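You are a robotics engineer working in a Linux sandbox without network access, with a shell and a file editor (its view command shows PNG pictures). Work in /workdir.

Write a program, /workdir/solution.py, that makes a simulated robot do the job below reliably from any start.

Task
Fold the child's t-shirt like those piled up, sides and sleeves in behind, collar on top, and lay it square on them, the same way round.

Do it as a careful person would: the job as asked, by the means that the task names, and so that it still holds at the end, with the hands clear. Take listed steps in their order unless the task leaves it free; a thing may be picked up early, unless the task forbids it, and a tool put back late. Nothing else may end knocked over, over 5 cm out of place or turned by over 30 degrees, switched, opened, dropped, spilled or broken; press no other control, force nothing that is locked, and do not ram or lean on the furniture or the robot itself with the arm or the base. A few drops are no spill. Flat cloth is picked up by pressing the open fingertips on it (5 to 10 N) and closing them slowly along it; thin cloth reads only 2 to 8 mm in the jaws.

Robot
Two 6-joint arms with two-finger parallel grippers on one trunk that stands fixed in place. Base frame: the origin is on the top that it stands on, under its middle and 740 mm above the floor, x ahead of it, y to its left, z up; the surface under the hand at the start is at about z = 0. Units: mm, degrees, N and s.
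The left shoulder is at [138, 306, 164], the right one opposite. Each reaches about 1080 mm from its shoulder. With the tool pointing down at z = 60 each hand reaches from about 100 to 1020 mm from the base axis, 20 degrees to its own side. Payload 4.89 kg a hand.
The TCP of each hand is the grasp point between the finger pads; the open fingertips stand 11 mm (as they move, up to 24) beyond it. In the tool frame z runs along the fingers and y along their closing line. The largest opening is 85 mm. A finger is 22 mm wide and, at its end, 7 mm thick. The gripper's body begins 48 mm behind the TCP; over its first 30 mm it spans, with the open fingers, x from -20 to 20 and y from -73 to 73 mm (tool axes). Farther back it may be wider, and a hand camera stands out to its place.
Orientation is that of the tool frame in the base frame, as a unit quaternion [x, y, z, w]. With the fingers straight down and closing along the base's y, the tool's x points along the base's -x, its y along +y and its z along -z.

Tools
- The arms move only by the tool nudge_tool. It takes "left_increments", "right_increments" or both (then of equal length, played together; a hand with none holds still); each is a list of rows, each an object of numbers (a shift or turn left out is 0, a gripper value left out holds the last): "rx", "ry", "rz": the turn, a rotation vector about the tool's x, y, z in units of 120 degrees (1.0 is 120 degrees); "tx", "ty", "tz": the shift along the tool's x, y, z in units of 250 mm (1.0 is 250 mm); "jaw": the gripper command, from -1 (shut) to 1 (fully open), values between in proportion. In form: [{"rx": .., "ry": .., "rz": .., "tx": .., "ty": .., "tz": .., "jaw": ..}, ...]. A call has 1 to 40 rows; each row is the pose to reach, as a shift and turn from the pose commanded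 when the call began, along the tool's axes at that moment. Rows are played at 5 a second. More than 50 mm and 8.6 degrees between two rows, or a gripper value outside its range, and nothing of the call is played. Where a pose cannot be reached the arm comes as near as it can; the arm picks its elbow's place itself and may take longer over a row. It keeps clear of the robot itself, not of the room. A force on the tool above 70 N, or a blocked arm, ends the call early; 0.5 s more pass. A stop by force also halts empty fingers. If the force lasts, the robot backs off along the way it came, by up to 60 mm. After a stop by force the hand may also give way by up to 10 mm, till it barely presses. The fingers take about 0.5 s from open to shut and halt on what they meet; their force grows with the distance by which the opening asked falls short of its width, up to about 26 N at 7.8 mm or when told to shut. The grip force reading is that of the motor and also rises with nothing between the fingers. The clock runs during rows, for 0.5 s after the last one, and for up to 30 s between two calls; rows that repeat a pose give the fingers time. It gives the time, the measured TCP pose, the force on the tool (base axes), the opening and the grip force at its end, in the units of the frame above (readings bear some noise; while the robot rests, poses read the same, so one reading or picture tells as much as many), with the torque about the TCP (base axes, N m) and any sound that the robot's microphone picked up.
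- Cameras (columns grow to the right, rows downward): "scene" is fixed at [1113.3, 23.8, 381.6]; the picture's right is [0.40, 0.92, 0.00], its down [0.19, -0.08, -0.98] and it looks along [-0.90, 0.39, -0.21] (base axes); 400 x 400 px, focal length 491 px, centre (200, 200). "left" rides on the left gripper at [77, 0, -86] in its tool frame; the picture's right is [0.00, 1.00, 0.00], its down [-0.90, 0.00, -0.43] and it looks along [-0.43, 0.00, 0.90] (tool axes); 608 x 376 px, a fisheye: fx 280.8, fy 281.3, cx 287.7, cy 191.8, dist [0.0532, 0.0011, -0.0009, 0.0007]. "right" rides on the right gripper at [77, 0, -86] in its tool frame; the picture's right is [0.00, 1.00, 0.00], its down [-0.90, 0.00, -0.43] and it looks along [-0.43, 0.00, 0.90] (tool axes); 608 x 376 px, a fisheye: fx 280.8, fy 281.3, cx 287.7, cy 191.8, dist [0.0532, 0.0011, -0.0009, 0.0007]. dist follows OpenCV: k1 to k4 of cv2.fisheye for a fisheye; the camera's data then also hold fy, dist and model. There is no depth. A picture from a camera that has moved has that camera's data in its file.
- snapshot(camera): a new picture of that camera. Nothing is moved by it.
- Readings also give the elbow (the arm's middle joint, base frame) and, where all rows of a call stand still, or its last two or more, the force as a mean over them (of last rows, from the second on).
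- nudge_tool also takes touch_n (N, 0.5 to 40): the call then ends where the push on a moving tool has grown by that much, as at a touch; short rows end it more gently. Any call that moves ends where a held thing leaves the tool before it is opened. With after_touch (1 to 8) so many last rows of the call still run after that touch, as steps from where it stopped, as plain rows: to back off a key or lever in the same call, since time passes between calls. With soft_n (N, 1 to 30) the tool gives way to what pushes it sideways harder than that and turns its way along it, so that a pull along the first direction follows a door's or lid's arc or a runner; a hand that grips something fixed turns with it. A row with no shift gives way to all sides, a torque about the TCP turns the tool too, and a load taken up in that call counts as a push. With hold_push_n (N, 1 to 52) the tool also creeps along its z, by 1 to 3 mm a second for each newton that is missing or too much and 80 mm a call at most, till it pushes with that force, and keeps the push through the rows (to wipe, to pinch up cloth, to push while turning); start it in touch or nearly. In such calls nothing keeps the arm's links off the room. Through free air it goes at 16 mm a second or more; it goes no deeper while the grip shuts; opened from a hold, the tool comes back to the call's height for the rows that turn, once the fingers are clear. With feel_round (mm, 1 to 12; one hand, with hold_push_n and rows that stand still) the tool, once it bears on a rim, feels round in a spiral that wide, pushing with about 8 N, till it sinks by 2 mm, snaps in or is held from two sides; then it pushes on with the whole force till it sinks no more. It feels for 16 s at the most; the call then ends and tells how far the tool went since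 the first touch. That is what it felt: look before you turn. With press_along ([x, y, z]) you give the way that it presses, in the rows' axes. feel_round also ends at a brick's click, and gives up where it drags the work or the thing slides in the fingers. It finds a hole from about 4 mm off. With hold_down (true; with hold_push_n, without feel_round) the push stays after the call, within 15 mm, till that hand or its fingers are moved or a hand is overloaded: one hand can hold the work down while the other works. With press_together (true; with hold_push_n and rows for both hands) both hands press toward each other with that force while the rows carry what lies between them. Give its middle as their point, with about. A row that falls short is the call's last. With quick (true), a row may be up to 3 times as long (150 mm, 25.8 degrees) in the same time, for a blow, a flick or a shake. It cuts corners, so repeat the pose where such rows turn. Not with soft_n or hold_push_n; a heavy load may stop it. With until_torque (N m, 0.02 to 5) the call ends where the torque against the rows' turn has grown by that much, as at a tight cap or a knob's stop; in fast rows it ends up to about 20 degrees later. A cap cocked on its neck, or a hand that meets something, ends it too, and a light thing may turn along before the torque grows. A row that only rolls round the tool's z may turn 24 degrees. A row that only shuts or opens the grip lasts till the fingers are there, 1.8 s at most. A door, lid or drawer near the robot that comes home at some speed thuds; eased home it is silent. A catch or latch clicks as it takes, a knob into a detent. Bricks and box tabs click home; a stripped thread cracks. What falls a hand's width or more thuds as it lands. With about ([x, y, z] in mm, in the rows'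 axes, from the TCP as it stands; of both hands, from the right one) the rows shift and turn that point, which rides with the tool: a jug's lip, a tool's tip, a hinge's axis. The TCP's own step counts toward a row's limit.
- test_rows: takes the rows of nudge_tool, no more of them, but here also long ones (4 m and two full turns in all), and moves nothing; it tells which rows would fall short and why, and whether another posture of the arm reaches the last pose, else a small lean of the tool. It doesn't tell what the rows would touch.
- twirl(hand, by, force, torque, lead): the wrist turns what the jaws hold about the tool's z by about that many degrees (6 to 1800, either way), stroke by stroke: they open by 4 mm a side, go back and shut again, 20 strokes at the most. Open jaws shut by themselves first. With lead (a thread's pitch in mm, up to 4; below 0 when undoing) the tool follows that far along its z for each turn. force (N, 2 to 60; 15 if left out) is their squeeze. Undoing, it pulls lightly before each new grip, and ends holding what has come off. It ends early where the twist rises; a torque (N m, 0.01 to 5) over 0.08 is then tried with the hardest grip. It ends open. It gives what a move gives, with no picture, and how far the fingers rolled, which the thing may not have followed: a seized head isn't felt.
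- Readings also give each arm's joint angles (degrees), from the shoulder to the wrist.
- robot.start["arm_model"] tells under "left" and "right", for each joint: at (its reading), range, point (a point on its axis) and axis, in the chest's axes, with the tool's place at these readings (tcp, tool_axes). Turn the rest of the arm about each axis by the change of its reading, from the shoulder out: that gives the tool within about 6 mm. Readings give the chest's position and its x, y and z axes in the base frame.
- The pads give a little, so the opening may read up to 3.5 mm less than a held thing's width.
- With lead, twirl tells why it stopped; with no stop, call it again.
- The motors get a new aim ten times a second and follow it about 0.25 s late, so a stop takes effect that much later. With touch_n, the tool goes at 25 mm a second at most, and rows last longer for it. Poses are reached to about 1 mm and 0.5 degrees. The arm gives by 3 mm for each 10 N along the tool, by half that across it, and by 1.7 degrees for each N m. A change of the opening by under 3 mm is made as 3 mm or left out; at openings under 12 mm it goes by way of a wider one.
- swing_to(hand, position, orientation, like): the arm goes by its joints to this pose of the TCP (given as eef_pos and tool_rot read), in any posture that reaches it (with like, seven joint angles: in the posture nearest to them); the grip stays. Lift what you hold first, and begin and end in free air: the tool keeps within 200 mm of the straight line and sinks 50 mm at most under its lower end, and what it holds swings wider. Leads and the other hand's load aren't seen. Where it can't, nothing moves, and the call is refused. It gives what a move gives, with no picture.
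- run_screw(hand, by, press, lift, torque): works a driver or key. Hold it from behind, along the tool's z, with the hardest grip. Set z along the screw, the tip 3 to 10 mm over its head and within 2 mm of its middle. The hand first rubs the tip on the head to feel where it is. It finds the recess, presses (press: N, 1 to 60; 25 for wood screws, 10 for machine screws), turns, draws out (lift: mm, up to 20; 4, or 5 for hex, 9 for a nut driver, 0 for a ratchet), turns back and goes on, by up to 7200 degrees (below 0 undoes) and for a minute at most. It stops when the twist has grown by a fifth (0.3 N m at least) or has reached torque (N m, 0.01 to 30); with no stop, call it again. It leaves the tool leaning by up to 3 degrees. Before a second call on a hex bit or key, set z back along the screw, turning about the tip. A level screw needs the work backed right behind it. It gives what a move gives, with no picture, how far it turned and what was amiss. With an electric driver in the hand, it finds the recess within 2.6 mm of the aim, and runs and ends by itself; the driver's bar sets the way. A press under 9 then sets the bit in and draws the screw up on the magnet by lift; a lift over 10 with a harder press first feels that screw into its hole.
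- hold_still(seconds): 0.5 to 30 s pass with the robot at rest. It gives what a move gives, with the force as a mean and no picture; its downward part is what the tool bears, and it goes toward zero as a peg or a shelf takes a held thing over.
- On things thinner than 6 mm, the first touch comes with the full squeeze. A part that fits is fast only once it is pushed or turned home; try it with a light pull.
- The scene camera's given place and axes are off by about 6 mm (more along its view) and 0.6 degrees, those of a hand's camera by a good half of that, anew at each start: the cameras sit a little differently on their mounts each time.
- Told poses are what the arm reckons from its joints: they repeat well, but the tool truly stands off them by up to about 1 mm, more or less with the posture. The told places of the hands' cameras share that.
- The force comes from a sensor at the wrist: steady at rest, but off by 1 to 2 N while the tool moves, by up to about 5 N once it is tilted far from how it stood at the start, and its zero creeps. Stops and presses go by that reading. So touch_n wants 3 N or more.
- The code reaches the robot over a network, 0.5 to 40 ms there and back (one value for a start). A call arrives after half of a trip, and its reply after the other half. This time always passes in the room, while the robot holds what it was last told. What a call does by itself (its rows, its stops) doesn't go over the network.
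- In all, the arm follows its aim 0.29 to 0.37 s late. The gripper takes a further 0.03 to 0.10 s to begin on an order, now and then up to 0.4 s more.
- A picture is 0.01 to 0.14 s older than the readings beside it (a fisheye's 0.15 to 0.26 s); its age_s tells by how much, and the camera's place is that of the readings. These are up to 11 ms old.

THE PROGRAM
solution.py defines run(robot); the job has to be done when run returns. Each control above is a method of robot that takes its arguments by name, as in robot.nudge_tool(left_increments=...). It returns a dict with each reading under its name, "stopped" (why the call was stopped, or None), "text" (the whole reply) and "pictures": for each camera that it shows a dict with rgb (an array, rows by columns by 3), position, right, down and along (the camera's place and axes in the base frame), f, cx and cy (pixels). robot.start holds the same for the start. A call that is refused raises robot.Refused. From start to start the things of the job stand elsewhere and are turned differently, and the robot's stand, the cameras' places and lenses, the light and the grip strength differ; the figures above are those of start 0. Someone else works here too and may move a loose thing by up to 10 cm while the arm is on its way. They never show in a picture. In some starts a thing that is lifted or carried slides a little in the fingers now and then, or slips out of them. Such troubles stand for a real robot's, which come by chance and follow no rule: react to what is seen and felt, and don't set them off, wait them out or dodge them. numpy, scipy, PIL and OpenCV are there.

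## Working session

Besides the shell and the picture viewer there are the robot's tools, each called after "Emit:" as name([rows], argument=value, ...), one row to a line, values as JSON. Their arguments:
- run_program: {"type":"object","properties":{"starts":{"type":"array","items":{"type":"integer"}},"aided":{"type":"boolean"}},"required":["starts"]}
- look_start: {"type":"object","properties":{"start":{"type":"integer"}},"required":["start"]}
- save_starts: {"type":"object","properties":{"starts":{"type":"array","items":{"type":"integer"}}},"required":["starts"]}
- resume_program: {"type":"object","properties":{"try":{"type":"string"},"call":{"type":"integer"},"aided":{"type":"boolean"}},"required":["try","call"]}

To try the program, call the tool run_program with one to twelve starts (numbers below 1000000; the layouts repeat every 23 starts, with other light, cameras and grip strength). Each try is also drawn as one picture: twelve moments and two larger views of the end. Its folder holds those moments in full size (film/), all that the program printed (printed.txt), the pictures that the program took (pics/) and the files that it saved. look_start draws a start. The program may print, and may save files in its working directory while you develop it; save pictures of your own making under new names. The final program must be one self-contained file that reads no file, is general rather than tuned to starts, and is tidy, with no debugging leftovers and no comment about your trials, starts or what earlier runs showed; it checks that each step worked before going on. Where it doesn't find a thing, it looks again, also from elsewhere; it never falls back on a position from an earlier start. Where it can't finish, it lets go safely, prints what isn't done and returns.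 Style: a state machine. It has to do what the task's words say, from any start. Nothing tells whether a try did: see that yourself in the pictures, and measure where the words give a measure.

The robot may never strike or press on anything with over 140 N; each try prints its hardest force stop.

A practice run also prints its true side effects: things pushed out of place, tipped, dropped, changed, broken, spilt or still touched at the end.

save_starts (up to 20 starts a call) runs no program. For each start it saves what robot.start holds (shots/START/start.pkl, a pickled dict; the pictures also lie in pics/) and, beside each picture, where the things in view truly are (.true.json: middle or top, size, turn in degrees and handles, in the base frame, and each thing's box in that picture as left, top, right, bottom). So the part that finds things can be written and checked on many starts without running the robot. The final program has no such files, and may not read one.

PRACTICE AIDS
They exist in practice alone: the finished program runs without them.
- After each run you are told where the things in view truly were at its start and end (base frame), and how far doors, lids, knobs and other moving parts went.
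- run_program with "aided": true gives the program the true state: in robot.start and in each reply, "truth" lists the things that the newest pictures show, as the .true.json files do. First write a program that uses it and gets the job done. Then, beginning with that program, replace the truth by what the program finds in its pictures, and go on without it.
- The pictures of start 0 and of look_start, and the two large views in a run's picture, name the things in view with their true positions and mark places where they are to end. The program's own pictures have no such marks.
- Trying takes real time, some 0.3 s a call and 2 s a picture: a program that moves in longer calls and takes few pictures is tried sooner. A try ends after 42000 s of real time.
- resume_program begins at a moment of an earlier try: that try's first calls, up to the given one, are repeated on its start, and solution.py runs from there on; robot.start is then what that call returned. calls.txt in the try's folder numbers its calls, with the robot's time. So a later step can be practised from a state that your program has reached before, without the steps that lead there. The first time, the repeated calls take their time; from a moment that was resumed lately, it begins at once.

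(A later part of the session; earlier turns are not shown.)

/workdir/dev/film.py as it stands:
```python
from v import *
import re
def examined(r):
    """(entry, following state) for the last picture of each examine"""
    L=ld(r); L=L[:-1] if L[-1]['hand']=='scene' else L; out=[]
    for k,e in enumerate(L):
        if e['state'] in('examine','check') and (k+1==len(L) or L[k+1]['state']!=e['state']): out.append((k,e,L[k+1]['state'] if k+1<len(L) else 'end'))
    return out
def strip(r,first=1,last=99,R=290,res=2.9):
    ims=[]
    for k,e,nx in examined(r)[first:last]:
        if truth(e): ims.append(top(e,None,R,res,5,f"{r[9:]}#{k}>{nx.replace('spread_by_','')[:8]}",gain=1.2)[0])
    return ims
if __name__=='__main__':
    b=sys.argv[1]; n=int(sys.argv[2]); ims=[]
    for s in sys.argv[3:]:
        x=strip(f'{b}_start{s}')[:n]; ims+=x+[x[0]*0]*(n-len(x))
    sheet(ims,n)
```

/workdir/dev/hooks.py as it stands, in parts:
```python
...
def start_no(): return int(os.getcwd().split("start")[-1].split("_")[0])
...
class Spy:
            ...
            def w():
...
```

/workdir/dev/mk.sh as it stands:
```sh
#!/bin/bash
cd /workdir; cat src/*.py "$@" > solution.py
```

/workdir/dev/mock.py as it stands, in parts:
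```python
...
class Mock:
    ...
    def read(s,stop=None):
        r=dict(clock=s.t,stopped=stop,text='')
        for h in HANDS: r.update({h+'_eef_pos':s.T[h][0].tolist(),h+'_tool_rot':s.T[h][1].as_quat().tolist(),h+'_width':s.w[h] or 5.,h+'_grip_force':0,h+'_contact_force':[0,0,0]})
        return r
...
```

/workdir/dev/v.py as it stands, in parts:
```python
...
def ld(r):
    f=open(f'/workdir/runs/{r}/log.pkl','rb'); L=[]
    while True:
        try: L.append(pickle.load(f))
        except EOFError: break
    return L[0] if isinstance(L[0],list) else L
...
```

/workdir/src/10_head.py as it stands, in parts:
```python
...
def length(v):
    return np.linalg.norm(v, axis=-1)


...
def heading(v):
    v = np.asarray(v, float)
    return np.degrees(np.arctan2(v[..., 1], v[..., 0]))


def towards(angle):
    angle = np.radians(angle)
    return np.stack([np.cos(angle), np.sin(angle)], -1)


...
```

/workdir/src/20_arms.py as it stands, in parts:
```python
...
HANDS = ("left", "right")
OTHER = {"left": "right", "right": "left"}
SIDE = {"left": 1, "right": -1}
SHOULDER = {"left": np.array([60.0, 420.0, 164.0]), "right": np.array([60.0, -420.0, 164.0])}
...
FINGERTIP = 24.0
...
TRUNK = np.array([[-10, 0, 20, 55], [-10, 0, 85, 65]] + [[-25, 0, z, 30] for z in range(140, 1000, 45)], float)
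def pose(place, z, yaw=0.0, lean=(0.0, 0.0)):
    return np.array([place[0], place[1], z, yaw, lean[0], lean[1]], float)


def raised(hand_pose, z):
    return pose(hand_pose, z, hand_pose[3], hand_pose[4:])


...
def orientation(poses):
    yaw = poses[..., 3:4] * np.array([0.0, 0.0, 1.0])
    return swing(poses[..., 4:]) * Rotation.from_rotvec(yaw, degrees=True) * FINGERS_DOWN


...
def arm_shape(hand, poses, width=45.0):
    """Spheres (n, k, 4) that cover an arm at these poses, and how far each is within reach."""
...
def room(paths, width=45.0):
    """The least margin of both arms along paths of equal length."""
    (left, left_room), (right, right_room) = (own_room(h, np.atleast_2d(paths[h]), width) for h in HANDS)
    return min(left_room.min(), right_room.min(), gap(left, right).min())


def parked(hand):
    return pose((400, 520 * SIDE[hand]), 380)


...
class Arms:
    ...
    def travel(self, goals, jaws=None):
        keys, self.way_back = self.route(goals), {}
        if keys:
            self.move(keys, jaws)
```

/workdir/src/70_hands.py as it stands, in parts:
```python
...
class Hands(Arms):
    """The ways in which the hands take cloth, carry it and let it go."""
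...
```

```bash
cd /workdir/dev; export OMP_NUM_THREADS=1; rm -f ../view/a.png; python film.py 014 10 144 147 156 160 149 151; ls ../runs/014_start147; head -c 1500 ../runs/014_start147/calls.txt
```

```text
calls.txt
dev.txt
film
film.png
log.pkl
pics
printed.txt
solution.py
1 2.6 s nudge_tool
2 2.6 s snapshot
3 2.7 s snapshot
4 8.4 s nudge_tool
5 8.4 s snapshot
6 11.3 s nudge_tool
7 11.3 s snapshot
8 14.7 s nudge_tool
9 18.2 s nudge_tool
10 22.0 s nudge_tool
11 24.2 s nudge_tool
12 27.2 s nudge_tool
13 27.2 s snapshot
14 31.9 s nudge_tool
15 31.9 s snapshot
16 35.5 s nudge_tool
17 38.8 s nudge_tool
18 40.5 s nudge_tool
19 44.1 s nudge_tool
20 46.3 s nudge_tool
21 49.5 s nudge_tool
22 49.5 s snapshot
23 53.9 s nudge_tool
24 53.9 s snapshot
25 57.3 s nudge_tool
26 61.3 s nudge_tool
27 63.3 s nudge_tool
28 68.1 s nudge_tool
29 71.1 s nudge_tool
30 72.5 s nudge_tool
31 73.9 s nudge_tool
32 75.0 s nudge_tool
33 76.4 s nudge_tool
34 78.0 s nudge_tool
35 82.8 s nudge_tool
36 83.7 s nudge_tool
37 83.7 s snapshot
38 85.8 s nudge_tool
39 85.8 s snapshot
40 92.2 s nudge_tool
41 92.3 s snapshot
42 95.7 s nudge_tool
43 100.1 s nudge_tool
44 101.2 s nudge_tool
45 105.5 s nudge_tool
46 107.7 s nudge_tool
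47 111.9 s nudge_tool
48 111.9 s snapshot
49 115.5 s nudge_tool
50 115.5 s snapshot
51 118.9 s nudge_tool
52 120.7 s nudge_tool
53 120.7 s snapshot
54 122.9 s nudge_tool
55 125.1 s nudge_tool
56 128.6 s nudge_tool
57 128.7 s snapshot
58 134.2 s nudge_tool
59 134.2 s snapshot
60 137.6 s nudge_tool
61 141.4 s nudge_tool
62 143.5 s nudge_tool
63 147.3 s nudge_tool
64 150.3 s nudge_tool
65 154.9 s nudge_tool
66 154.9 s snapshot
67 160.5 s nudge_tool
68 160.5 s snapshot
69 163.9 s nudge_tool
70 167.3 s nudge_tool
71 169.3 s nudge_tool
72 173.1 s nudge_tool
73 175.3
```

View /workdir/view/a.png

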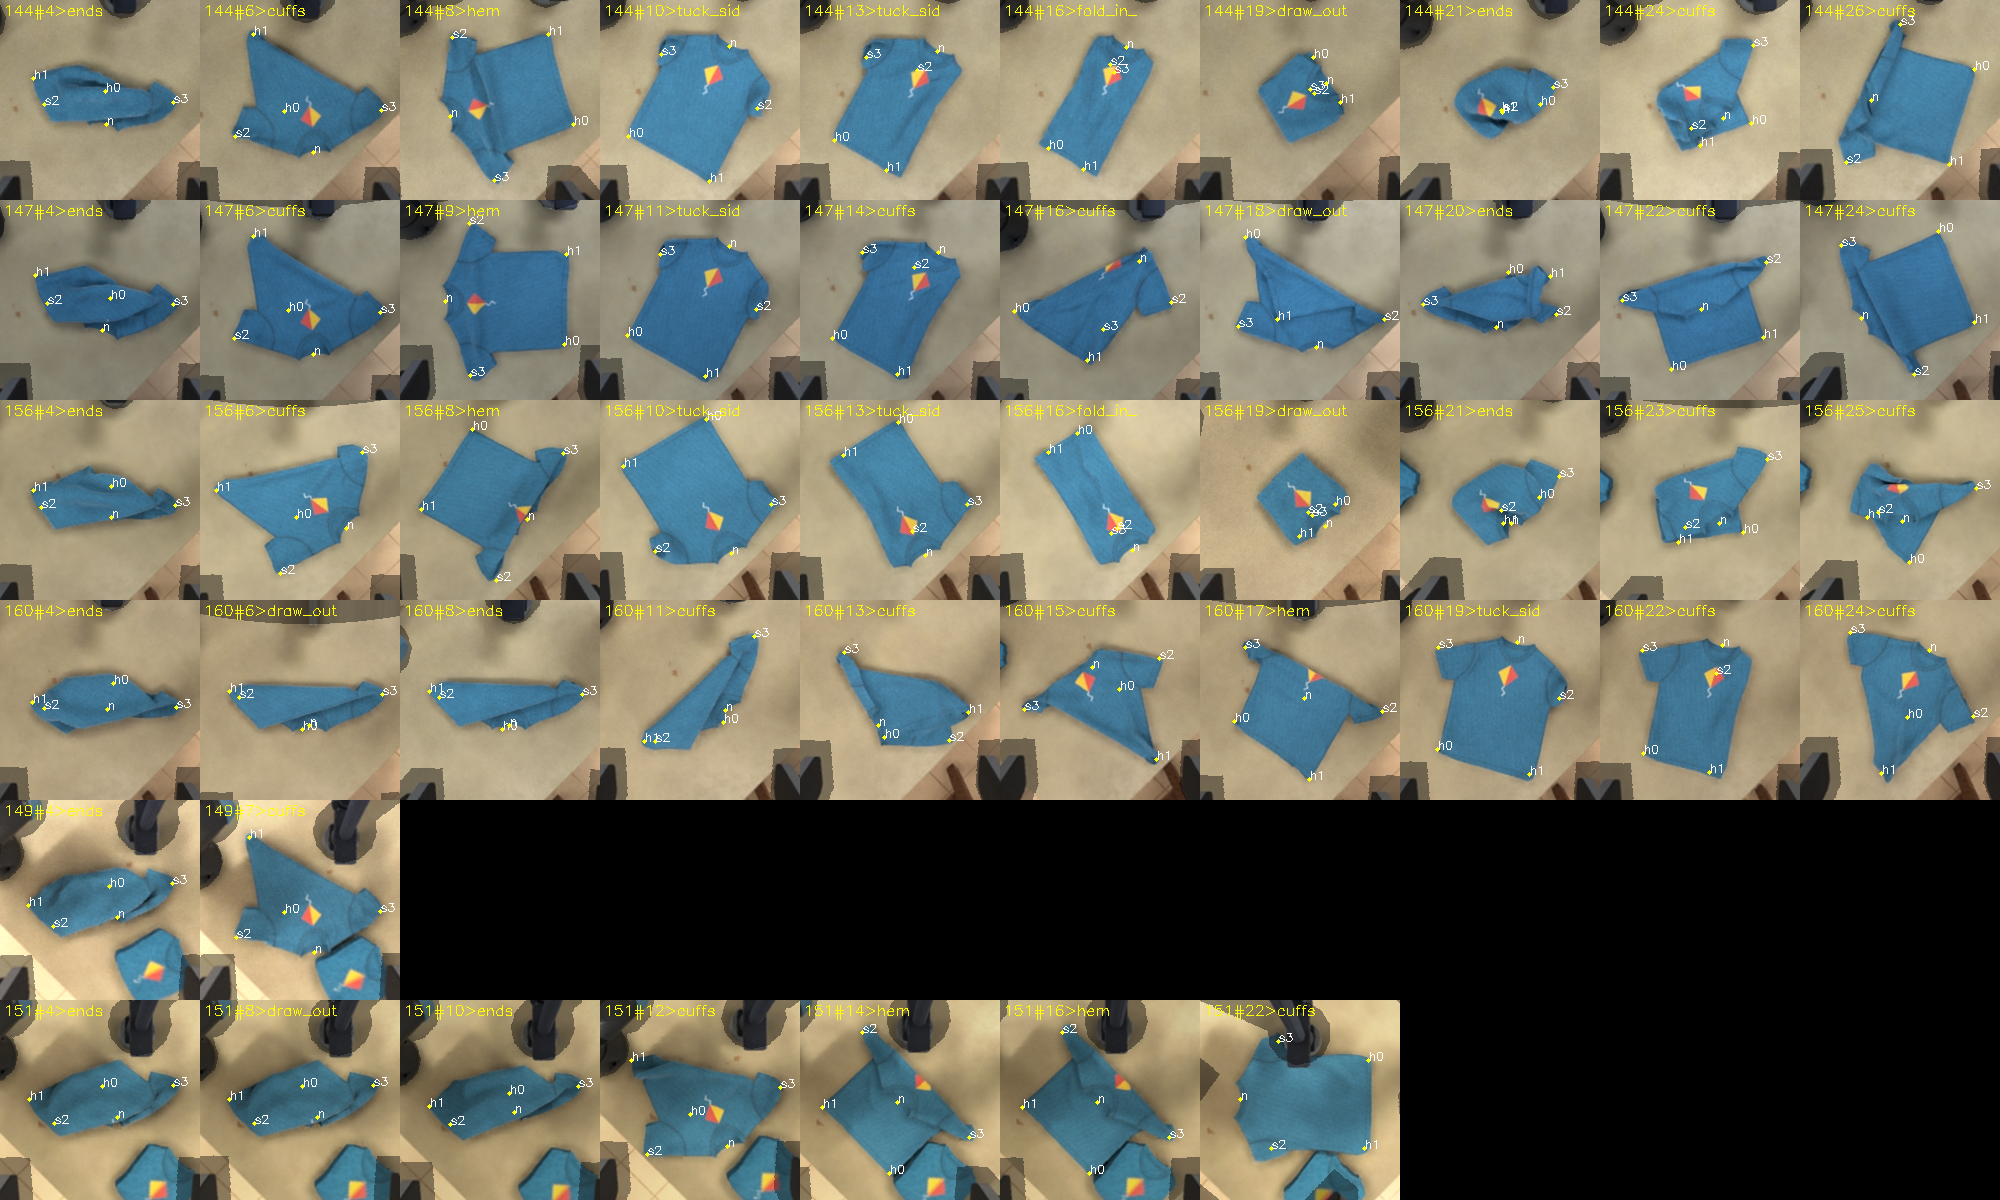

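```bash
cd /workdir/runs; for s in 144 147 149 151; do echo "--- $s"; grep -E "^move|SETBACK" 014_start$s/dev.txt | cut -c1-260 | head -$([ $s = 151 ] && echo 20 || echo 4); done; cd ../dev; export OMP_NUM_THREADS=1; cat x2.py | head -60; cat > t19.py <<'E'
from v import *
def parts(hand,p,w=45):
    s,slack=arm_shape(hand,p[None],w); s=s[0]
    D=length(s[22:,None,:3]-s[None,:10,:3])-s[22:,None,3]-s[None,:10,3]; i,j=np.unravel_index(D.argmin(),D.shape)
    T=length(s[5:,None,:3]-TRUNK[None,:,:3])-s[5:,None,3]-TRUNK[None,:,3]; a,b=np.unravel_index(T.argmin(),T.shape)
    return 'slack %.0f self %.0f (%d,%d) trunk %.0f (%d,%d)'%(slack[0],D.min(),i+22,j,T.min(),a+5,b)
if __name__=='__main__':
  print(parts('left',np.array([260,-231,98,-13,2,0.])))
  print(parts('left',np.array([144,114,45,20,0,0.])),parts('right',np.array([198,-292,54,165,12,-3.])))
  for k in (24,):
    L=ld('014_start160')
    for e in L[6:9]: print(e['call'],e['reading']['left_eef_pos'],e['reading']['left_joint angles'],e['reading']['left_elbow'])
  L=ld('014_start151')
  for e in L[4:8]: print(e['call'],[ (e['reading'][h+'_eef_pos'],e['reading'][h+'_joint angles']) for h in HANDS])
E
python t19.py
```

```text
--- 144
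move 39 [300. 140.] -90 {'right': ([557.0, -387.0], [26.0, 0.0, 0.0], [300.0, 140.0, 10.0, 0.0, 0.0, 0.0], 40.0)}
move 34 [200.  20.] -30 {'left': ([296.0, 123.0], [6.0, 0.0, 0.0], [301.0, 195.0, 8.0, -16.0, 0.0, 0.0], 40.0), 'right': ([243.0, -226.0], [-34.0, 5.0, -4.0], [99.0, -155.0, 8.0, -55.0, 1.0, 3.0], 40.0)}
move 28 [ 340. -200.] 105 {'left': ([302.0, 190.0], [-6.0, 0.0, 0.0], [554.0, -143.0, 8.0, -90.0, 0.0, 0.0], 40.0), 'right': ([362.0, -176.0], [26.0, 0.0, 0.0], [126.0, -257.0, 8.0, -58.0, 10.0, 17.0], 40.0)}
SETBACK stopped in row 7 (right hand): the arm was blocked (arm near the robot's body); the commanded pose is now the measured one
--- 147
move 40 [300. 140.] -90 {'right': ([532.0, -392.0], [46.0, 0.0, 0.0], [300.0, 140.0, 10.0, 0.0, 0.0, 0.0], 40.0)}
move 36 [240.   0.] -30 {'left': ([297.0, 127.0], [2.0, 0.0, 0.0], [340.0, 173.0, 8.0, -19.0, 0.0, 0.0], 40.0), 'right': ([239.0, -218.0], [-38.0, 6.0, -5.0], [140.0, -173.0, 8.0, -59.0, 2.0, 5.0], 40.0)}
move 25 [ 320. -240.] 90 {'left': ([322.0, 154.0], [-3.0, 0.0, 0.0], [541.0, -240.0, 8.0, -102.0, 0.0, 0.0], 40.0), 'right': ([381.0, -210.0], [28.0, 0.0, 0.0], [99.0, -240.0, 8.0, -71.0, 4.0, 15.0], 40.0)}
SETBACK the right hand fell short
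--- 149
move 0 [140.  80.] -75 {'right': ([158.0, 133.0], [128.0, 0.0, 0.0], [140.0, 80.0, 10.0, 14.0, 3.0, 2.0], 40.0)}
move -66 [100. -80.] -30 {'left': ([152.0, 61.0], [21.0, 6.0, 2.0], [202.0, 97.0, 8.0, -19.0, 0.0, 0.0], 40.0), 'right': ([211.0, -290.0], [-5.0, 25.0, -2.0], [-2.0, -257.0, 8.0, -45.0, -10.0, 36.0], 40.0)}
move -128 [ 120. -100.] -30 {'left': ([197.0, 86.0], [-8.0, 0.0, 0.0], [227.0, 85.0, 8.0, -47.0, 0.0, 0.0], 40.0), 'right': ([255.0, -264.0], [27.0, 2.0, 1.0], [13.0, -285.0, 8.0, 20.0, 16.0, 44.0], 40.0)}
SETBACK the left hand fell short
--- 151
move 2 [140. 100.] -75 {'right': ([188.0, 104.0], [138.0, 0.0, 0.0], [140.0, 100.0, 10.0, 15.0, 0.0, 0.0], 40.0)}
move -53 [  80. -100.] -15 {'left': ([151.0, 94.0], [20.0, 0.0, 0.0], [134.0, 102.0, 8.0, -2.0, 0.0, 0.0], 40.0), 'right': ([200.0, -269.0], [165.0, 12.0, -3.0], [26.0, -302.0, 8.0, 140.0, -1.0, 46.0], 40.0)}
SETBACK the left hand fell short
SETBACK the arms have no room for the move
SETBACK the arms have no room for the move
move 5 [140. 100.] -75 {'right': ([152.0, 92.0], [21.0, 0.0, 0.0], [140.0, 100.0, 10.0, 15.0, 0.0, 0.0], 40.0)}
move -46 [  80. -100.] -15 {'left': ([139.0, 91.0], [12.0, 3.0, 1.0], [135.0, 106.0, 8.0, -12.0, 0.0, 0.0], 40.0), 'right': ([200.0, -276.0], [-7.0, 29.0, -3.0], [25.0, -306.0, 8.0, -36.0, -5.0, 47.0], 40.0)}
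SETBACK the left hand fell short
move -105 [140.   0.] -45 {'left': ([182.0, 68.0], [11.0, 0.0, 0.0], [296.0, 156.0, 8.0, -60.0, 0.0, 0.0], 40.0), 'right': ([343.0, -264.0], [43.0, 0.0, 0.0], [-16.0, -156.0, 8.0, -28.0, -2.0, 7.0], 40.0)}
move -103 [180. 160.] -90 {'left': ([366.0, -74.0], [-91.0, 0.0, 0.0], [61.0, 160.0, 8.0, 50.0, 18.0, -5.0], 40.0), 'right': ([218.0, -222.0], [-1.0, 5.0, -0.0], [299.0, 160.0, 8.0, 134.0, 0.0, -0.0], 40.0)}
SETBACK the shirt is no longer where it was seen
move -103 [180. 160.] -90 {'left': ([366.0, -74.0], [-91.0, 0.0, 0.0], [60.0, 160.0, 8.0, 50.0, 18.0, -5.0], 40.0), 'right': ([217.0, -223.0], [-1.0, 6.0, -0.0], [300.0, 160.0, 8.0, 134.0, 0.0, -0.0], 40.0)}
move -31 [ 120. -100.] -30 {'left': ([80.0, 114.0], [-91.0, 0.0, 0.0], [219.0, 72.0, 8.0, -166.0, 0.0, 0.0], 40.0), 'right': ([315.0, -120.0], [56.0, 0.0, 0.0], [21.0, -272.0, 8.0, -17.0, 13.0, 39.0], 40.0)}
SETBACK the left hand fell short
SETBACK the left hand fell short
def run(robot):
    H = Hands(robot); rng = np.random.default_rng(start_no())
    yl, yr = [(-53, 127), (127, 127), (-53, -53), (-53, 127)][start_no() % 4]
    if yl == 127: yl = -233
    H.travel({"left": pose((470, -260), 260, yl), "right": pose((570, -400), 260, yr)}, dict.fromkeys(HANDS, 20.))
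    out = []
    for k in range(120):
        F = Frame((rng.uniform(250, 400), rng.uniform(-640, -470)), rng.uniform(25, 60))
        ends = {"left": pose(F.place((-68, -150)), 56, yl, rng.uniform(15, 65) * towards(rng.uniform(10, 100))),
                "right": pose(F.place((68, -150)), 56, yr, rng.uniform(0, 60) * towards(rng.uniform(-40, 50)))}
        call, rows = {}, {}
        for h in HANDS:
            rows[h] = np.linspace(H.aim[h], ends[h], 41)
            turns = orientation(rows[h]); tcp = rows[h][:, :3] - turns.apply([0, 0, FINGERTIP])
            steps = np.hstack([turns[0].inv().apply(tcp[1:] - tcp[0]) / 250, (turns[0].inv() * turns[1:]).as_rotvec(degrees=True) / 120])
            call[h + "_increments"] = [dict(zip(("tx", "ty", "tz", "rx", "ry", "rz"), s.tolist())) for s in steps]
        r = robot.test_rows(**call)
        out.append((rows, r["text"]))
    pickle.dump(out, open("tests.pkl", "wb")); print(list(r.keys()), r["text"][:600])
slack 198 self 310 (22,9) trunk 91 (11,11)
slack 98 self 101 (22,6) trunk 44 (30,1) slack 2 self 35 (29,4) trunk 183 (5,1)
22 [399.5, 519.5, 404.0] [-38.5, -21.2, 0.0, 98.6, 77.2, 90.2, -38.5] [-55.9, 319.2, 559.9]
24 [260.0, -231.3, 152.5] [61.1, 29.1, 0.0, 81.6, 109.1, 88.6, 48.1] [154.2, 236.0, 535.1]
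30 [290.4, 12.1, 502.1] [40.4, 2.1, 0.0, 63.1, 57.9, 83.6, 39.5] [67.0, 405.2, 589.0]
13 [([399.8, 520.2, 404.0], [-38.7, -21.3, 0.0, 98.6, 77.3, 90.0, -38.7]), ([177.4, -83.4, 504.0], [43.5, -13.7, 0.0, 76.6, 55.6, 83.1, 43.1])]
15 [([143.6, 114.7, 151.6], [49.7, -23.8, 0.0, 137.8, 114.1, 90.1, 70.2]), ([198.2, -291.6, 152.9], [-6.1, -47.1, 0.0, 143.3, 83.7, 88.0, -171.6])]
19 [([401.5, 519.1, 403.6], [-38.5, -21.1, 0.0, 98.6, 77.3, 89.8, -38.6]), ([157.3, -86.5, 503.4], [45.6, -15.2, 0.0, 77.9, 55.7, 83.0, 45.3])]
21 [([401.5, 519.0, 403.6], [-38.5, -21.2, 0.0, 98.6, 77.5, 89.8, -38.6]), ([172.3, -85.8, 503.1], [43.8, -14.4, 0.0, 77.3, 55.6, 83.1, 43.3])]
```

```bash
cd /workdir/dev; export OMP_NUM_THREADS=1; python - <<'E'
import pickle,json
d=pickle.load(open('/workdir/shots/22/start.pkl','rb'))
m=d['arm_model']
for h in ('left','right'):
    print(h, json.dumps(m[h])[:1300])
import glob
for f in sorted(glob.glob('/workdir/runs/012*/tests.pkl'))[:1]:
    T=pickle.load(open(f,'rb'))
    for t in T[:6]: print(t[1][:500]); print()
E
cat ../runs/014_start160/printed.txt | head; grep -n "" ../runs/014_start160/dev.txt | sed -n 34,46p | cut -c1-200
```

```text
left {"at": [37.73, 3.74, 0.0, 84.14, 87.79, 89.99, 37.71], "range": [[-170.0, 170.0], [-95.0, 112.0], [0.0, 0.0], [2.0, 164.0], [-66.0, 273.0], [-170.0, 170.0], [-175.0, 175.0]], "point": [[60.0, 420.0, 0.0], [-24.5, 310.9, 0.0], [-24.5, 310.9, 0.0], [77.6, 397.5, 424.1], [387.4, 157.8, 438.6], [309.7, 57.3, 438.6], [388.7, -3.8, 338.5]], "axis": [[0.0, 0.0, -1.0], [0.612, 0.7909, 0.0], [0.0, 0.0, 0.0], [0.612, 0.7909, 0.0], [-0.612, -0.7909, 0.0], [0.7909, -0.612, -0.0015], [0.0013, -0.0007, 1.0]], "slides": [false, false, false, false, false, false, false], "tcp": [388.5, -3.7, 196.4], "tool_axes": [[-1.0, 0.0004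, 0.0013], [0.0004, 1.0, 0.0007], [-0.0013, 0.0007, -1.0]]}
right {"at": [-47.36, -33.02, 0.0, 121.23, 88.23, 90.02, -47.37], "range": [[-170.0, 170.0], [-95.0, 112.0], [0.0, 0.0], [2.0, 164.0], [-66.0, 273.0], [-170.0, 170.0], [-175.0, 175.0]], "point": [[60.0, -420.0, 0.0], [161.5, -326.5, 0.0], [161.5, -326.5, 0.0], [-91.7, -244.9, 356.4], [173.7, -533.1, 368.6], [267.1, -447.1, 368.6], [334.8, -520.7, 268.7]], "axis": [[0.0, 0.0, 1.0], [0.7356, 0.6774, 0.0], [0.0, 0.0, 0.0], [0.7356, 0.6774, 0.0], [-0.7356, -0.6774, 0.0], [-0.6774, 0.7356, -0.0004], [0.0, -0.0005, -1.0]], "slides": [false, false, false, false, false, false, false], "tcp": [334.8, -520.7, 126.6], "tool_axes": [[-1.0, -0.0002, 0.0], [-0.0002, 1.0, -0.0005], [0.0, -0.0005, -1.0]]}
left hand would fall short: row 14, 15, 16, 17, 18, 19, 20, 21, 22, 23, 24, 25, 26, 27, 28, 29, 30, 31, 32, 33, 34, 35, 36, 37, 38, 39, 40 (row 14: joint 3 at its end (1 is at the shoulder); short by 14.0 mm and 1.0 degrees; no clear posture reaches the last pose from here)
right hand would fall short: row 32, 33, 34, 35, 36, 37, 38, 39, 40 (row 32: joint 6 at its end (1 is at the shoulder); short by 10.0 mm and 0.0 degrees; another posture of the arm reaches the last pose)

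left hand would fall short: row 31, 32, 33, 34, 35, 36, 37, 38, 39, 40 (row 31: the arm would meet the other arm; short by 9.0 mm and 1.0 degrees; another posture of the arm reaches the last pose)
right hand would fall short: row 28, 29, 30, 31, 32, 33, 34, 35, 36, 37, 38, 39, 40 (row 28: joint 6 at its end (1 is at the shoulder); short by 10.0 mm and 0.0 degrees; another posture of the arm reaches the last pose)

left hand would fall short: row 10, 11, 12, 13, 14, 15, 16, 17, 18, 19, 20, 21, 22, 23, 24, 25, 26, 27, 28, 29, 30, 31, 32, 33, 34, 35, 36, 37, 38, 39, 40 (row 10: joint 3 at its end (1 is at the shoulder); short by 14.0 mm and 1.0 degrees; no clear posture reaches the last pose from here)
right hand would fall short: row 26, 27, 28, 29, 30, 31, 32, 33, 34, 35, 36, 37, 38, 39, 40 (row 26: joint 6 at its end (1 is at the shoulder); short by 14.0 mm and 1.0 degrees; another posture of the arm reac

left hand would fall short: row 27, 28, 29, 30, 31 (row 27: the arm would meet the other arm; short by 6.0 mm and 1.0 degrees; no clear posture reaches the last pose from here)
right hand would fall short: row 29, 30, 31, 32, 33, 34, 35, 36, 37, 38, 39, 40 (row 29: joint 6 at its end (1 is at the shoulder); short by 9.0 mm and 0.0 degrees; another posture of the arm reaches the last pose)

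left hand would fall short: row 32, 33 (row 32: the arm would meet the other arm; short by 7.0 mm and 1.0 degrees; another posture of the arm reaches the last pose)
right hand would fall short: row 31, 32, 33, 34, 35, 36, 37, 38, 39, 40 (row 31: joint 6 at its end (1 is at the shoulder); short by 13.0 mm and 0.0 degrees; another posture of the arm reaches the last pose)

left hand would fall short: row 37, 38, 39 (row 37: the arm would meet the other arm; short by 9.0 mm and 1.0 degrees; another posture of the arm reaches the last pose)
right hand would fall short: row 38, 39 (row 38: the arm would meet the other arm; short by 12.0 mm and 1.0 degrees; another posture of the arm reaches the last pose)

draw_out: the left hand fell short
not done: the shirt is not folded and on the pile
survey draw_out ends corner draw_out recover ends corner cuffs corner cuffs cuffs hem tuck corner cuffs cuffs TIMEOUT t=271
34:20 t=47.8 real=641 rows=8 |l [257, 240, 81] w30.0 g0 F[0.2, 0.1, 0.0] |r [262, -282, 82] w30.0 g0 F[-0.1, -0.2, -0.8] 
35:cpu 1.0
36:== examine
37:21 t=51.7 real=648 rows=12 |l [400, 520, 404] w30.0 g0 F[0.0, -0.4, 0.0] |r [366, -21, 504] w85.2 g0 F[-0.1, -0.3, -0.4] 
38:22 snap#6 right ([[362.0, -32.0, 3.0], [250.0, -244.0, 2.0], [269.0, -216.0, 2.0], [260.0, 198.0, 8.0]], [349.0, -13.0, 6.0], 0.39, 28.0)
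39:cpu 0.1
40:== spread_by_corner
41:cpu 0.0
42:== draw_out
43:move 44 [ 340. -220.] 90 {'left': ([264.0, -209.0], [-13.0, 2.0, -0.0], [340.0, -220.0, 10.0, 0.0, 0.0, 0.0], 40.0)}
44:23 t=57.5 real=664 rows=19 |l [260, -231, 152] w45.2 g0 F[-0.1, 0.6, -0.1] |r [400, -520, 404] w85.2 g0 F[-0.3, 0.8, -0.4] 
45:24 snap#7 left ([[362.0, -32.0, 3.0], [250.0, -244.0, 2.0], [269.0, -216.0, 2.0], [260.0, 198.0, 8.0]], [349.0, -13.0, 6.0], 0.39, 28.0)
46:25 t=58.4 real=669 rows=14 |l [260, -231, 122] w45.2 g0 F[0.2, -0.2, 0.6] |r [400, -520, 404] w85.2 g0 F[-0.1, 0.8, -0.5] 
```

```bash
cd /workdir/runs; python - <<'E'
import glob,re,collections
D=collections.defaultdict(list)
for f in sorted(glob.glob('014_start*/dev.txt')+glob.glob('009_start*/dev.txt')):
    st=None; prev=None; L=open(f).read().split('\n')
    for k,l in enumerate(L):
        if l.startswith('== '): st=l[3:]; seen=False
        m=re.findall(r'w([\d.]+) g(\d+)',l)
        if m and not seen and any(float(w)<12 for w,g in m):
            seen=True; m2=re.findall(r'w([\d.]+) g(\d+)',' '.join(L[k+1:k+3]))[:2]
            D[f[:3]+st].append(f[9:12]+':'+' '.join('%s/%s'%x for x in m if float(x[0])<12)+'>'+','.join(x[0] for x in m2 if float(x[0])<12))
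for k,v in D.items():
    if re.search('tuck|fold|stack|hem',k): print(k); print('   '+' | '.join(v))
E
grep -A8 "== fold_in_half" 014_start143/dev.txt | cut -c1-200
```

```text
009spread_by_hem
   115:2.9/34 4.8/10>2.9,4.5 | 116:3.9/7 2.9/10>3.9,2.9 | 118:2.4/36 3.2/36>2.4,3.2 | 120:4.4/9 2.4/37>4.4,2.4 | 121:3.7/36 2.8/36>3.7,2.8 | 122:4.1/35 3.5/35>4.1,3.5 | 122:4.3/6 3.5/34>4.3,3.5 | 122:2.7/36 3.2/35>2.7,3.2 | 123:4.3/3 2.4/25>4.3,2.4 | 127:4.3/4 3.6/3>4.3,2.3 | 132:4.0/5 2.9/38>4.0,2.9
009tuck_first_side
   118:3.2/35 2.0/9>3.2,2.0
009tuck_second_side
   118:3.6/36 3.2/7>3.6,3.2 | 120:4.0/38 4.8/4>4.0,4.8 | 122:4.9/23 3.5/35>4.9,3.5 | 132:3.2/38 3.2/38>3.2,3.2 | 132:3.5/38 4.5/5>3.5,4.5
009fold_in_half
   118:6.4/5 6.8/18>6.4,6.8 | 120:5.6/4 4.8/37>5.6,4.8 | 122:7.3/4 4.1/7>7.3,4.1 | 132:8.0/6 6.7/6>8.0,6.7
009stack
   118:4.4/6>4.0 | 120:4.8/9>4.4 | 122:5.9/10>4.9 | 132:4.5/6>4.5
014spread_by_hem
   138:4.3/5 2.9/30>4.3,2.9 | 139:4.9/3 3.5/7>4.9,3.5 | 142:4.5/4 3.1/21>4.5,3.1 | 143:2.0/36 3.2/36>2.0,2.9 | 144:3.2/22 3.6/6>3.2,3.6 | 146:3.5/24 3.2/24>3.5,2.7 | 147:4.8/5 4.5/5>4.8,4.5 | 151:3.6/27 3.2/27>3.2,3.2 | 155:2.4/42 3.1/42>2.4,2.9 | 156:2.3/25 3.9/3>2.3,3.9 | 160:3.2/44 4.8/9>3.2,4.8
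014tuck_side
   138:3.5/30 3.5/30>3.5,3.5 | 138:3.5/29 3.5/30>3.5,3.5 | 139:3.8/20 3.5/20>3.8,3.5 | 142:3.8/22 3.5/22>3.8,3.5 | 142:3.5/22 3.5/22>3.5,3.5 | 143:4.9/5 4.9/5>4.9,4.9 | 143:4.1/36 3.2/36>4.1,3.2 | 144:4.3/4 3.6/22>4.3,3.6 | 144:4.3/22 3.6/22>4.3,3.6 | 146:4.3/3 3.2/23>4.3,3.2 | 146:3.5/20 5.7/4>3.5,5.7 | 147:3.5/26 3.5/27>3.5,3.5 | 155:3.1/40 4.3/6>3.1,4.3 | 155:4.3/11 3.1/39>4.3,3.1 | 156:4.4/4 4.8/15>4.4,4.8 | 156:3.7/19 3.7/25>3.7,3.7 | 160:3.2/44 3.6/44>3.2,3.6
014fold_in_half
   138:5.2/22 6.1/22>5.2,6.1 | 142:6.6/14 6.3/12>6.3,5.9 | 143:6.1/15 7.2/12>6.1,6.4 | 144:5.6/17 6.0/13>5.6,5.2 | 146:5.9/14 6.5/14>5.9,6.5 | 155:6.5/14 7.6/4>6.0,4.8 | 156:6.0/18 5.5/17>6.0,5.5
014stack
   143:6.4/12 3.2/36> | 146:6.5/18 6.5/17>6.5,6.5
== fold_in_half
Box {'frame': ([210.0, -170.0], 29.9), 'width': 181.0, 'length': 383.0, 'kite': [-1.0, 279.0], 'excess': 11.0, 'lack': 4.0} 
move 28 [300. -60.] 45 {'left': ([351.0, -3.0], [-60.0, 0.0, 0.0], [259.0, 5.0, 15.0, -45.0, 0.0, 0.0], 40.0), 'right': ([425.0, -131.0], [120.0, 0.0, 0.0], [365.0, -101.0, 15.0, 135.0, 0.0, 0.0], 40.
59 t=149.2 real=1678 rows=17 |l [332, -14, 153] w45.2 g0 F[0.5, 0.1, 0.0] |r [406, -143, 153] w44.7 g0 F[-0.4, 0.0, 0.8] 
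60 snap#17 left ([[189.0, -116.0, 2.0], [269.0, -228.0, 2.0], [463.0, -22.0, 1.0], [471.0, -36.0, 12.0]], [535.0, 26.0, 2.0], 0.56, 26.0)
61 t=152.7 real=1750 rows=14 |l [352, -2, 39] w6.1 g15 F[0.0, 0.2, -0.6] |r [425, -131, 38] w7.2 g12 F[-0.2, -0.2, -0.2] 
miss 4.863413
62 t=155.8 real=1822 rows=12 |l [410, 155, 218] w6.1 g15 F[0.4, -0.1, -0.1] |r [515, 48, 218] w6.4 g11 F[-0.3, -0.4, -0.1] 
63 snap#18 scene ([[401.0, 138.0, 34.0], [496.0, 53.0, 29.0], [463.0, 92.0, 63.0], [453.0, 109.0, 73.0]], [476.0, 126.0, 11.0], 0.12, 214.0)
```

```bash
cd /workdir; cat > dev/x3.py <<'E'

def run(robot):
    H = Hands(robot); rng = np.random.default_rng(start_no()); out = []
    hand = HANDS[start_no() % 2]; other = OTHER[hand]; s = SIDE[hand]
    H.travel({other: parked(other), hand: pose((360, 150 * s), 300, -20 * s)}, dict.fromkeys(HANDS, 45.))
    t0 = time.time()
    while len(out) < 260 and time.time() - t0 < 420:
        kind = len(out) % 4
        centre = [SHOULDER[hand][:2], SHOULDER[hand][:2], SHOULDER[other][:2], np.zeros(2)][kind]
        way = towards(rng.uniform(-110, 110) if kind != 2 else s * rng.uniform(0, 80))
        z = rng.choice([5, 30, 60, 130, 250, 370]); yaw = heading(centre + 200 * way - SHOULDER[hand][:2]) + rng.uniform(-170, 170)
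        lean = rng.choice([0, 15, 30, 45]) * towards(heading(way) + rng.uniform(-70, 70))
        a, b = pose(centre + 380 * way, z, yaw, lean), pose(centre + 70 * way, z, yaw, lean)
        line = np.linspace(a, b, 32)
        path = np.vstack([np.linspace(H.aim[hand], raised(a, 300), 7)[1:], np.linspace(raised(a, 300), a, 3)[1:], line])
        if room({hand: path[:9], other: H.aim[other]}) < 35: continue
        if arm_shape(hand, line)[1][:20].min() < 5: continue
        both = np.vstack([H.aim[hand], path]); turns = orientation(both); tcp = both[:, :3] - turns.apply([0, 0, FINGERTIP])
        steps = np.hstack([turns[0].inv().apply(tcp[1:] - tcp[0]) / 250, (turns[0].inv() * turns[1:]).as_rotvec(degrees=True) / 120])
        try: text = robot.test_rows(**{hand + "_increments": [dict(zip(("tx", "ty", "tz", "rx", "ry", "rz"), q.tolist())) for q in steps]})["text"]
        except robot.Refused as e: text = "REFUSED " + str(e)
        out.append((hand, H.aim[other], path, text))
    pickle.dump(out, open("tests.pkl", "wb")); print(len(out), time.time() - t0)
E
dev/mk.sh dev/hooks.py dev/x3.py
```

```text
(no output)
```

Emit:
run_program(starts=[0,1,2,3,4,5], aided=true)

```text
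start 0: the program ran to its end; ended at 9 s after 261 calls; force stops 0; side effects: none; picture: runs/015_start0/film.png
truly, at the start (base frame, mm): small t-shirt middle [474.0, 533.0, 32.0], its own corners (two of the hem, then the upper outer ends) [[561.0, 481.0, 6.0], [511.0, 555.0, 2.0], [479.0, 635.0, 3.0], [428.0, 444.0, 1.0]], the middle of its top edge [380.0, 583.0, 9.0], 23% lying open; folded t-shirt middle [708.0, 291.0, 30.0], turned 42.0 degrees
truly, at the end (base frame, mm): small t-shirt middle [474.0, 533.0, 32.0], its own corners (two of the hem, then the upper outer ends) [[561.0, 481.0, 6.0], [511.0, 555.0, 2.0], [479.0, 635.0, 3.0], [428.0, 444.0, 1.0]], the middle of its top edge [380.0, 583.0, 9.0], 23% lying open
260 90.2296154499054

start 1: the program ran to its end; ended at 6 s after 261 calls; force stops 0; side effects: none; picture: runs/015_start1/film.png
truly, at the start (base frame, mm): small t-shirt middle [481.0, 508.0, 32.0], its own corners (two of the hem, then the upper outer ends) [[582.0, 496.0, 6.0], [505.0, 542.0, 2.0], [444.0, 602.0, 3.0], [476.0, 407.0, 1.0]], the middle of its top edge [375.0, 514.0, 9.0], 23% lying open; folded t-shirt middle [671.0, 322.0, 30.0], turned 57.0 degrees; folded t-shirt middle [671.0, 316.0, 10.0], turned 55.0 degrees
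truly, at the end (base frame, mm): small t-shirt middle [481.0, 508.0, 32.0], its own corners (two of the hem, then the upper outer ends) [[582.0, 496.0, 6.0], [505.0, 542.0, 2.0], [444.0, 602.0, 3.0], [476.0, 407.0, 1.0]], the middle of its top edge [375.0, 514.0, 9.0], 23% lying open
260 89.23757290840149

start 2: the program ran to its end; ended at 15 s after 261 calls; force stops 0; side effects: none; picture: runs/015_start2/film.png
truly, at the start (base frame, mm): small t-shirt middle [529.0, 561.0, 32.0], its own corners (two of the hem, then the upper outer ends) [[616.0, 509.0, 6.0], [566.0, 583.0, 2.0], [534.0, 663.0, 3.0], [483.0, 472.0, 1.0]], the middle of its top edge [436.0, 611.0, 9.0], 23% lying open; folded t-shirt middle [688.0, 343.0, 30.0], turned 53.0 degrees; folded t-shirt middle [687.0, 338.0, 10.0], turned 52.0 degrees
truly, at the end (base frame, mm): small t-shirt middle [529.0, 561.0, 32.0], its own corners (two of the hem, then the upper outer ends) [[616.0, 509.0, 6.0], [566.0, 583.0, 2.0], [534.0, 663.0, 3.0], [483.0, 472.0, 1.0]], the middle of its top edge [436.0, 611.0, 9.0], 23% lying open
260 103.18796229362488

start 3: the program ran to its end; ended at 12 s after 261 calls; force stops 0; side effects: none; picture: runs/015_start3/film.png
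truly, at the start (base frame, mm): small t-shirt middle [488.0, 551.0, 32.0], its own corners (two of the hem, then the upper outer ends) [[570.0, 492.0, 6.0], [526.0, 570.0, 2.0], [502.0, 652.0, 3.0], [434.0, 466.0, 1.0]], the middle of its top edge [399.0, 609.0, 9.0], 23% lying open; folded t-shirt middle [706.0, 291.0, 30.0], turned 53.0 degrees; folded t-shirt middle [705.0, 286.0, 10.0], turned 52.0 degrees
truly, at the end (base frame, mm): small t-shirt middle [488.0, 551.0, 32.0], its own corners (two of the hem, then the upper outer ends) [[570.0, 492.0, 6.0], [526.0, 570.0, 2.0], [502.0, 652.0, 3.0], [434.0, 466.0, 1.0]], the middle of its top edge [399.0, 609.0, 9.0], 23% lying open
260 101.93906235694885

start 4: the program ran to its end; ended at 8 s after 261 calls; force stops 0; side effects: none; picture: runs/015_start4/film.png
truly, at the start (base frame, mm): small t-shirt middle [484.0, 547.0, 32.0], its own corners (two of the hem, then the upper outer ends) [[576.0, 504.0, 6.0], [519.0, 572.0, 2.0], [479.0, 648.0, 3.0], [448.0, 453.0, 1.0]], the middle of its top edge [386.0, 586.0, 9.0], 23% lying open; folded t-shirt middle [718.0, 304.0, 30.0], turned 39.0 degrees; folded t-shirt middle [719.0, 300.0, 10.0], turned 37.0 degrees
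truly, at the end (base frame, mm): small t-shirt middle [484.0, 547.0, 32.0], its own corners (two of the hem, then the upper outer ends) [[576.0, 504.0, 6.0], [519.0, 572.0, 2.0], [479.0, 648.0, 3.0], [448.0, 453.0, 1.0]], the middle of its top edge [386.0, 586.0, 9.0], 23% lying open
260 94.08600068092346

start 5: the program ran to its end; ended at 8 s after 261 calls; force stops 0; side effects: none; picture: runs/015_start5/film.png
truly, at the start (base frame, mm): small t-shirt middle [522.0, -255.0, 32.0], its own corners (two of the hem, then the upper outer ends) [[447.0, -323.0, 6.0], [532.0, -296.0, 2.0], [618.0, -290.0, 3.0], [450.0, -184.0, 1.0]], the middle of its top edge [597.0, -180.0, 9.0], 23% lying open; folded t-shirt middle [330.0, -500.0, 30.0], turned -48.0 degrees; folded t-shirt middle [326.0, -500.0, 10.0], turned -49.0 degrees
truly, at the end (base frame, mm): small t-shirt middle [522.0, -255.0, 32.0], its own corners (two of the hem, then the upper outer ends) [[447.0, -323.0, 6.0], [532.0, -296.0, 2.0], [618.0, -290.0, 3.0], [450.0, -184.0, 1.0]], the middle of its top edge [597.0, -180.0, 9.0], 23% lying open
260 87.37369656562805
```

```bash
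cd /workdir/dev; export OMP_NUM_THREADS=1; cat > t20.py <<'E'
from v import *
import re,collections
def samples():
    out=[]
    for f in sorted(glob.glob('/workdir/runs/015*/tests.pkl')):
        for n,(hand,other,path,text) in enumerate(pickle.load(open(f,'rb'))):
            m=re.search(r'\(row (\d+): ([^;]*); short by ([\d.]+) mm',text)
            if not m: out.append((hand,other,path,None,text[:30],None,n%4)); continue
            k=int(m[1])-1
            if k<1: continue
            d=path[k]-path[k-1]; p=path[k]-d*min(float(m[3])/max(length(d[:3]),1),1.5)
            out.append((hand,other,path,k,m[2],p,n%4))
    return out
def detail(hand,p,other):
    s,slack=arm_shape(hand,p[None]); s=s[0]; o=arm_shape(OTHER[hand],other[None])[0][0]
    def mn(a,b,i0):
        D=length(a[:,None,:3]-b[None,:,:3])-a[:,None,3]-b[None,:,3]; i,j=np.unravel_index(D.argmin(),D.shape); return D.min(),i+i0,j
    return dict(slack=(slack[0],0,0),self=mn(s[22:],s[:10],22),trunk=mn(s[5:],TRUNK,5),other=mn(s,o,0))
if __name__=='__main__':
    S=samples(); print(collections.Counter((s[6],s[4]) for s in S))
    G=collections.defaultdict(list)
    for hand,other,path,k,why,p,kind in S:
        if p is None: continue
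        d=detail(hand,p,other); w=min(d,key=lambda n:d[n][0]); G[why,w,int(d[w][1]),int(d[w][2])].append(d[w][0])
    for k in sorted(G):
        if len(G[k])>=4 or max(G[k])>25: print(k,len(G[k]),np.percentile(G[k],[0,10,50,90,100]).round())
E
python t20.py
```

```text
Counter({(2, 'the arm would meet the other arm'): 359, (3, 'every row is in reach'): 281, (0, "the arm would meet the robot's body"): 264, (1, "the arm would meet the robot's body"): 261, (3, "the arm would meet the robot's body"): 88, (0, 'joint 6 at its end (1 is at the shoulder)'): 54, (1, 'joint 6 at its end (1 is at the shoulder)'): 44, (1, "the arm can't take that pose from this posture"): 43, (1, 'every row is in reach'): 41, (0, "the arm can't take that pose from this posture"): 40, (0, 'every row is in reach'): 32, (2, 'joint 6 at its end (1 is at the shoulder)'): 23, (3, 'the arm would meet the other arm'): 14, (3, 'joint 6 at its end (1 is at the shoulder)'): 7, (2, 'joint 3 at its end (1 is at the shoulder)'): 5, (2, "the arm would meet the robot's body"): 2, (2, 'every row is in reach'): 1, (1, 'joint 1 at its end (1 is at the shoulder)'): 1})
('joint 6 at its end (1 is at the shoulder)', 'slack', 0, 0) 114 [-40. -13.  95. 161. 184.]
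('joint 6 at its end (1 is at the shoulder)', 'trunk', 11, 11) 10 [104. 107. 148. 183. 184.]
('joint 6 at its end (1 is at the shoulder)', 'trunk', 11, 12) 1 [161. 161. 161. 161. 161.]
('joint 6 at its end (1 is at the shoulder)', 'trunk', 22, 11) 3 [67. 67. 69. 81. 84.]
("the arm can't take that pose from this posture", 'slack', 0, 0) 83 [-42. -41. -40. -38. -33.]
('the arm would meet the other arm', 'other', 22, 11) 2 [34. 34. 35. 36. 37.]
('the arm would meet the other arm', 'other', 24, 7) 9 [ 5.  5. 11. 25. 26.]
('the arm would meet the other arm', 'other', 24, 10) 3 [42. 42. 45. 46. 46.]
('the arm would meet the other arm', 'other', 24, 11) 1 [41. 41. 41. 41. 41.]
('the arm would meet the other arm', 'other', 25, 7) 7 [-8.  3. 12. 17. 17.]
('the arm would meet the other arm', 'other', 25, 8) 4 [ 0.  2.  8. 23. 28.]
('the arm would meet the other arm', 'other', 25, 9) 2 [12. 14. 22. 31. 33.]
('the arm would meet the other arm', 'other', 26, 8) 3 [21. 22. 22. 25. 26.]
('the arm would meet the other arm', 'other', 27, 9) 1 [34. 34. 34. 34. 34.]
('the arm would meet the other arm', 'other', 28, 4) 41 [ 9. 11. 19. 25. 32.]
('the arm would meet the other arm', 'other', 29, 4) 43 [ 9. 14. 20. 30. 34.]
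('the arm would meet the other arm', 'other', 29, 6) 2 [31. 31. 33. 34. 35.]
('the arm would meet the other arm', 'other', 29, 7) 1 [25. 25. 25. 25. 25.]
('the arm would meet the other arm', 'other', 29, 8) 3 [ 2.  5. 17. 32. 35.]
('the arm would meet the other arm', 'other', 29, 9) 2 [39. 40. 43. 46. 47.]
('the arm would meet the other arm', 'other', 29, 10) 4 [45. 48. 56. 59. 59.]
('the arm would meet the other arm', 'other', 30, 4) 47 [-8. -5.  5. 15. 22.]
('the arm would meet the other arm', 'other', 30, 6) 9 [ 4.  4.  6. 10. 11.]
('the arm would meet the other arm', 'other', 30, 7) 7 [-16.  -9.   3.  14.  22.]
('the arm would meet the other arm', 'other', 30, 8) 20 [-23. -22.  -4.  14.  31.]
('the arm would meet the other arm', 'other', 30, 10) 10 [17. 22. 35. 43. 43.]
('the arm would meet the other arm', 'other', 32, 4) 25 [12. 15. 22. 28. 29.]
('the arm would meet the other arm', 'other', 32, 8) 2 [ 4.  8. 24. 39. 43.]
('the arm would meet the other arm', 'other', 32, 9) 4 [ 3.  4.  9. 27. 34.]
('the arm would meet the other arm', 'other', 34, 4) 23 [15. 17. 22. 30. 36.]
('the arm would meet the other arm', 'other', 34, 7) 10 [ 9. 11. 18. 21. 22.]
('the arm would meet the other arm', 'other', 34, 9) 8 [ 3.  6. 16. 45. 53.]
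('the arm would meet the other arm', 'other', 35, 4) 6 [13. 13. 14. 21. 26.]
('the arm would meet the other arm', 'other', 36, 4) 6 [12. 12. 18. 28. 36.]
('the arm would meet the other arm', 'other', 36, 8) 1 [32. 32. 32. 32. 32.]
('the arm would meet the other arm', 'other', 37, 6) 7 [20. 21. 23. 24. 25.]
('the arm would meet the other arm', 'other', 38, 4) 6 [11. 12. 13. 15. 15.]
('the arm would meet the other arm', 'other', 38, 8) 12 [-7. -6. -1. 18. 21.]
('the arm would meet the other arm', 'slack', 0, 0) 4 [-1.  1.  5.  7.  8.]
('the arm would meet the other arm', 'trunk', 22, 10) 3 [ 2.  8. 31. 35. 36.]
('the arm would meet the other arm', 'trunk', 22, 11) 1 [40. 40. 40. 40. 40.]
('the arm would meet the other arm', 'trunk', 22, 12) 3 [41. 41. 42. 50. 52.]
('the arm would meet the other arm', 'trunk', 22, 13) 3 [29. 30. 34. 54. 60.]
("the arm would meet the robot's body", 'self', 29, 4) 1 [31. 31. 31. 31. 31.]
("the arm would meet the robot's body", 'self', 30, 2) 9 [ 1.  3. 13. 22. 23.]
("the arm would meet the robot's body", 'self', 30, 3) 57 [-18. -11.   3.  21.  33.]
("the arm would meet the robot's body", 'self', 30, 4) 80 [-3. -2.  5. 13. 17.]
("the arm would meet the robot's body", 'self', 32, 3) 13 [13. 15. 27. 33. 37.]
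("the arm would meet the robot's body", 'self', 32, 4) 10 [28. 29. 31. 33. 39.]
("the arm would meet the robot's body", 'self', 34, 3) 12 [10. 11. 25. 32. 34.]
("the arm would meet the robot's body", 'self', 34, 4) 13 [28. 28. 31. 35. 38.]
("the arm would meet the robot's body", 'self', 35, 1) 1 [34. 34. 34. 34. 34.]
("the arm would meet the robot's body", 'self', 35, 3) 6 [ 9.  9. 13. 19. 23.]
("the arm would meet the robot's body", 'self', 35, 4) 4 [24. 25. 26. 29. 30.]
("the arm would meet the robot's body", 'self', 36, 4) 4 [24. 25. 28. 28. 29.]
("the arm would meet the robot's body", 'self', 37, 0) 3 [16. 18. 24. 31. 32.]
("the arm would meet the robot's body", 'self', 37, 3) 3 [14. 15. 18. 25. 27.]
("the arm would meet the robot's body", 'self', 37, 4) 2 [25. 25. 25. 26. 26.]
("the arm would meet the robot's body", 'self', 38, 0) 1 [26. 26. 26. 26. 26.]
("the arm would meet the robot's body", 'self', 38, 3) 6 [ 9. 11. 18. 22. 22.]
("the arm would meet the robot's body", 'self', 38, 4) 5 [18. 19. 26. 27. 27.]
("the arm would meet the robot's body", 'slack', 0, 0) 228 [-39. -22.  14.  31.  39.]
("the arm would meet the robot's body", 'trunk', 11, 8) 42 [-31. -30. -17.  13.  25.]
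("the arm would meet the robot's body", 'trunk', 11, 9) 13 [-11.  -8.  14.  25.  31.]
("the arm would meet the robot's body", 'trunk', 11, 10) 1 [29. 29. 29. 29. 29.]
("the arm would meet the robot's body", 'trunk', 12, 8) 6 [-4.  0. 13. 18. 20.]
("the arm would meet the robot's body", 'trunk', 30, 1) 18 [-42. -40. -27. -16.   1.]
("the arm would meet the robot's body", 'trunk', 32, 1) 29 [-19. -16. -14.  -2.   1.]
("the arm would meet the robot's body", 'trunk', 34, 1) 26 [-17. -16. -10.   0.   7.]
("the arm would meet the robot's body", 'trunk', 35, 1) 6 [-21. -21.  -8.   7.  10.]
```

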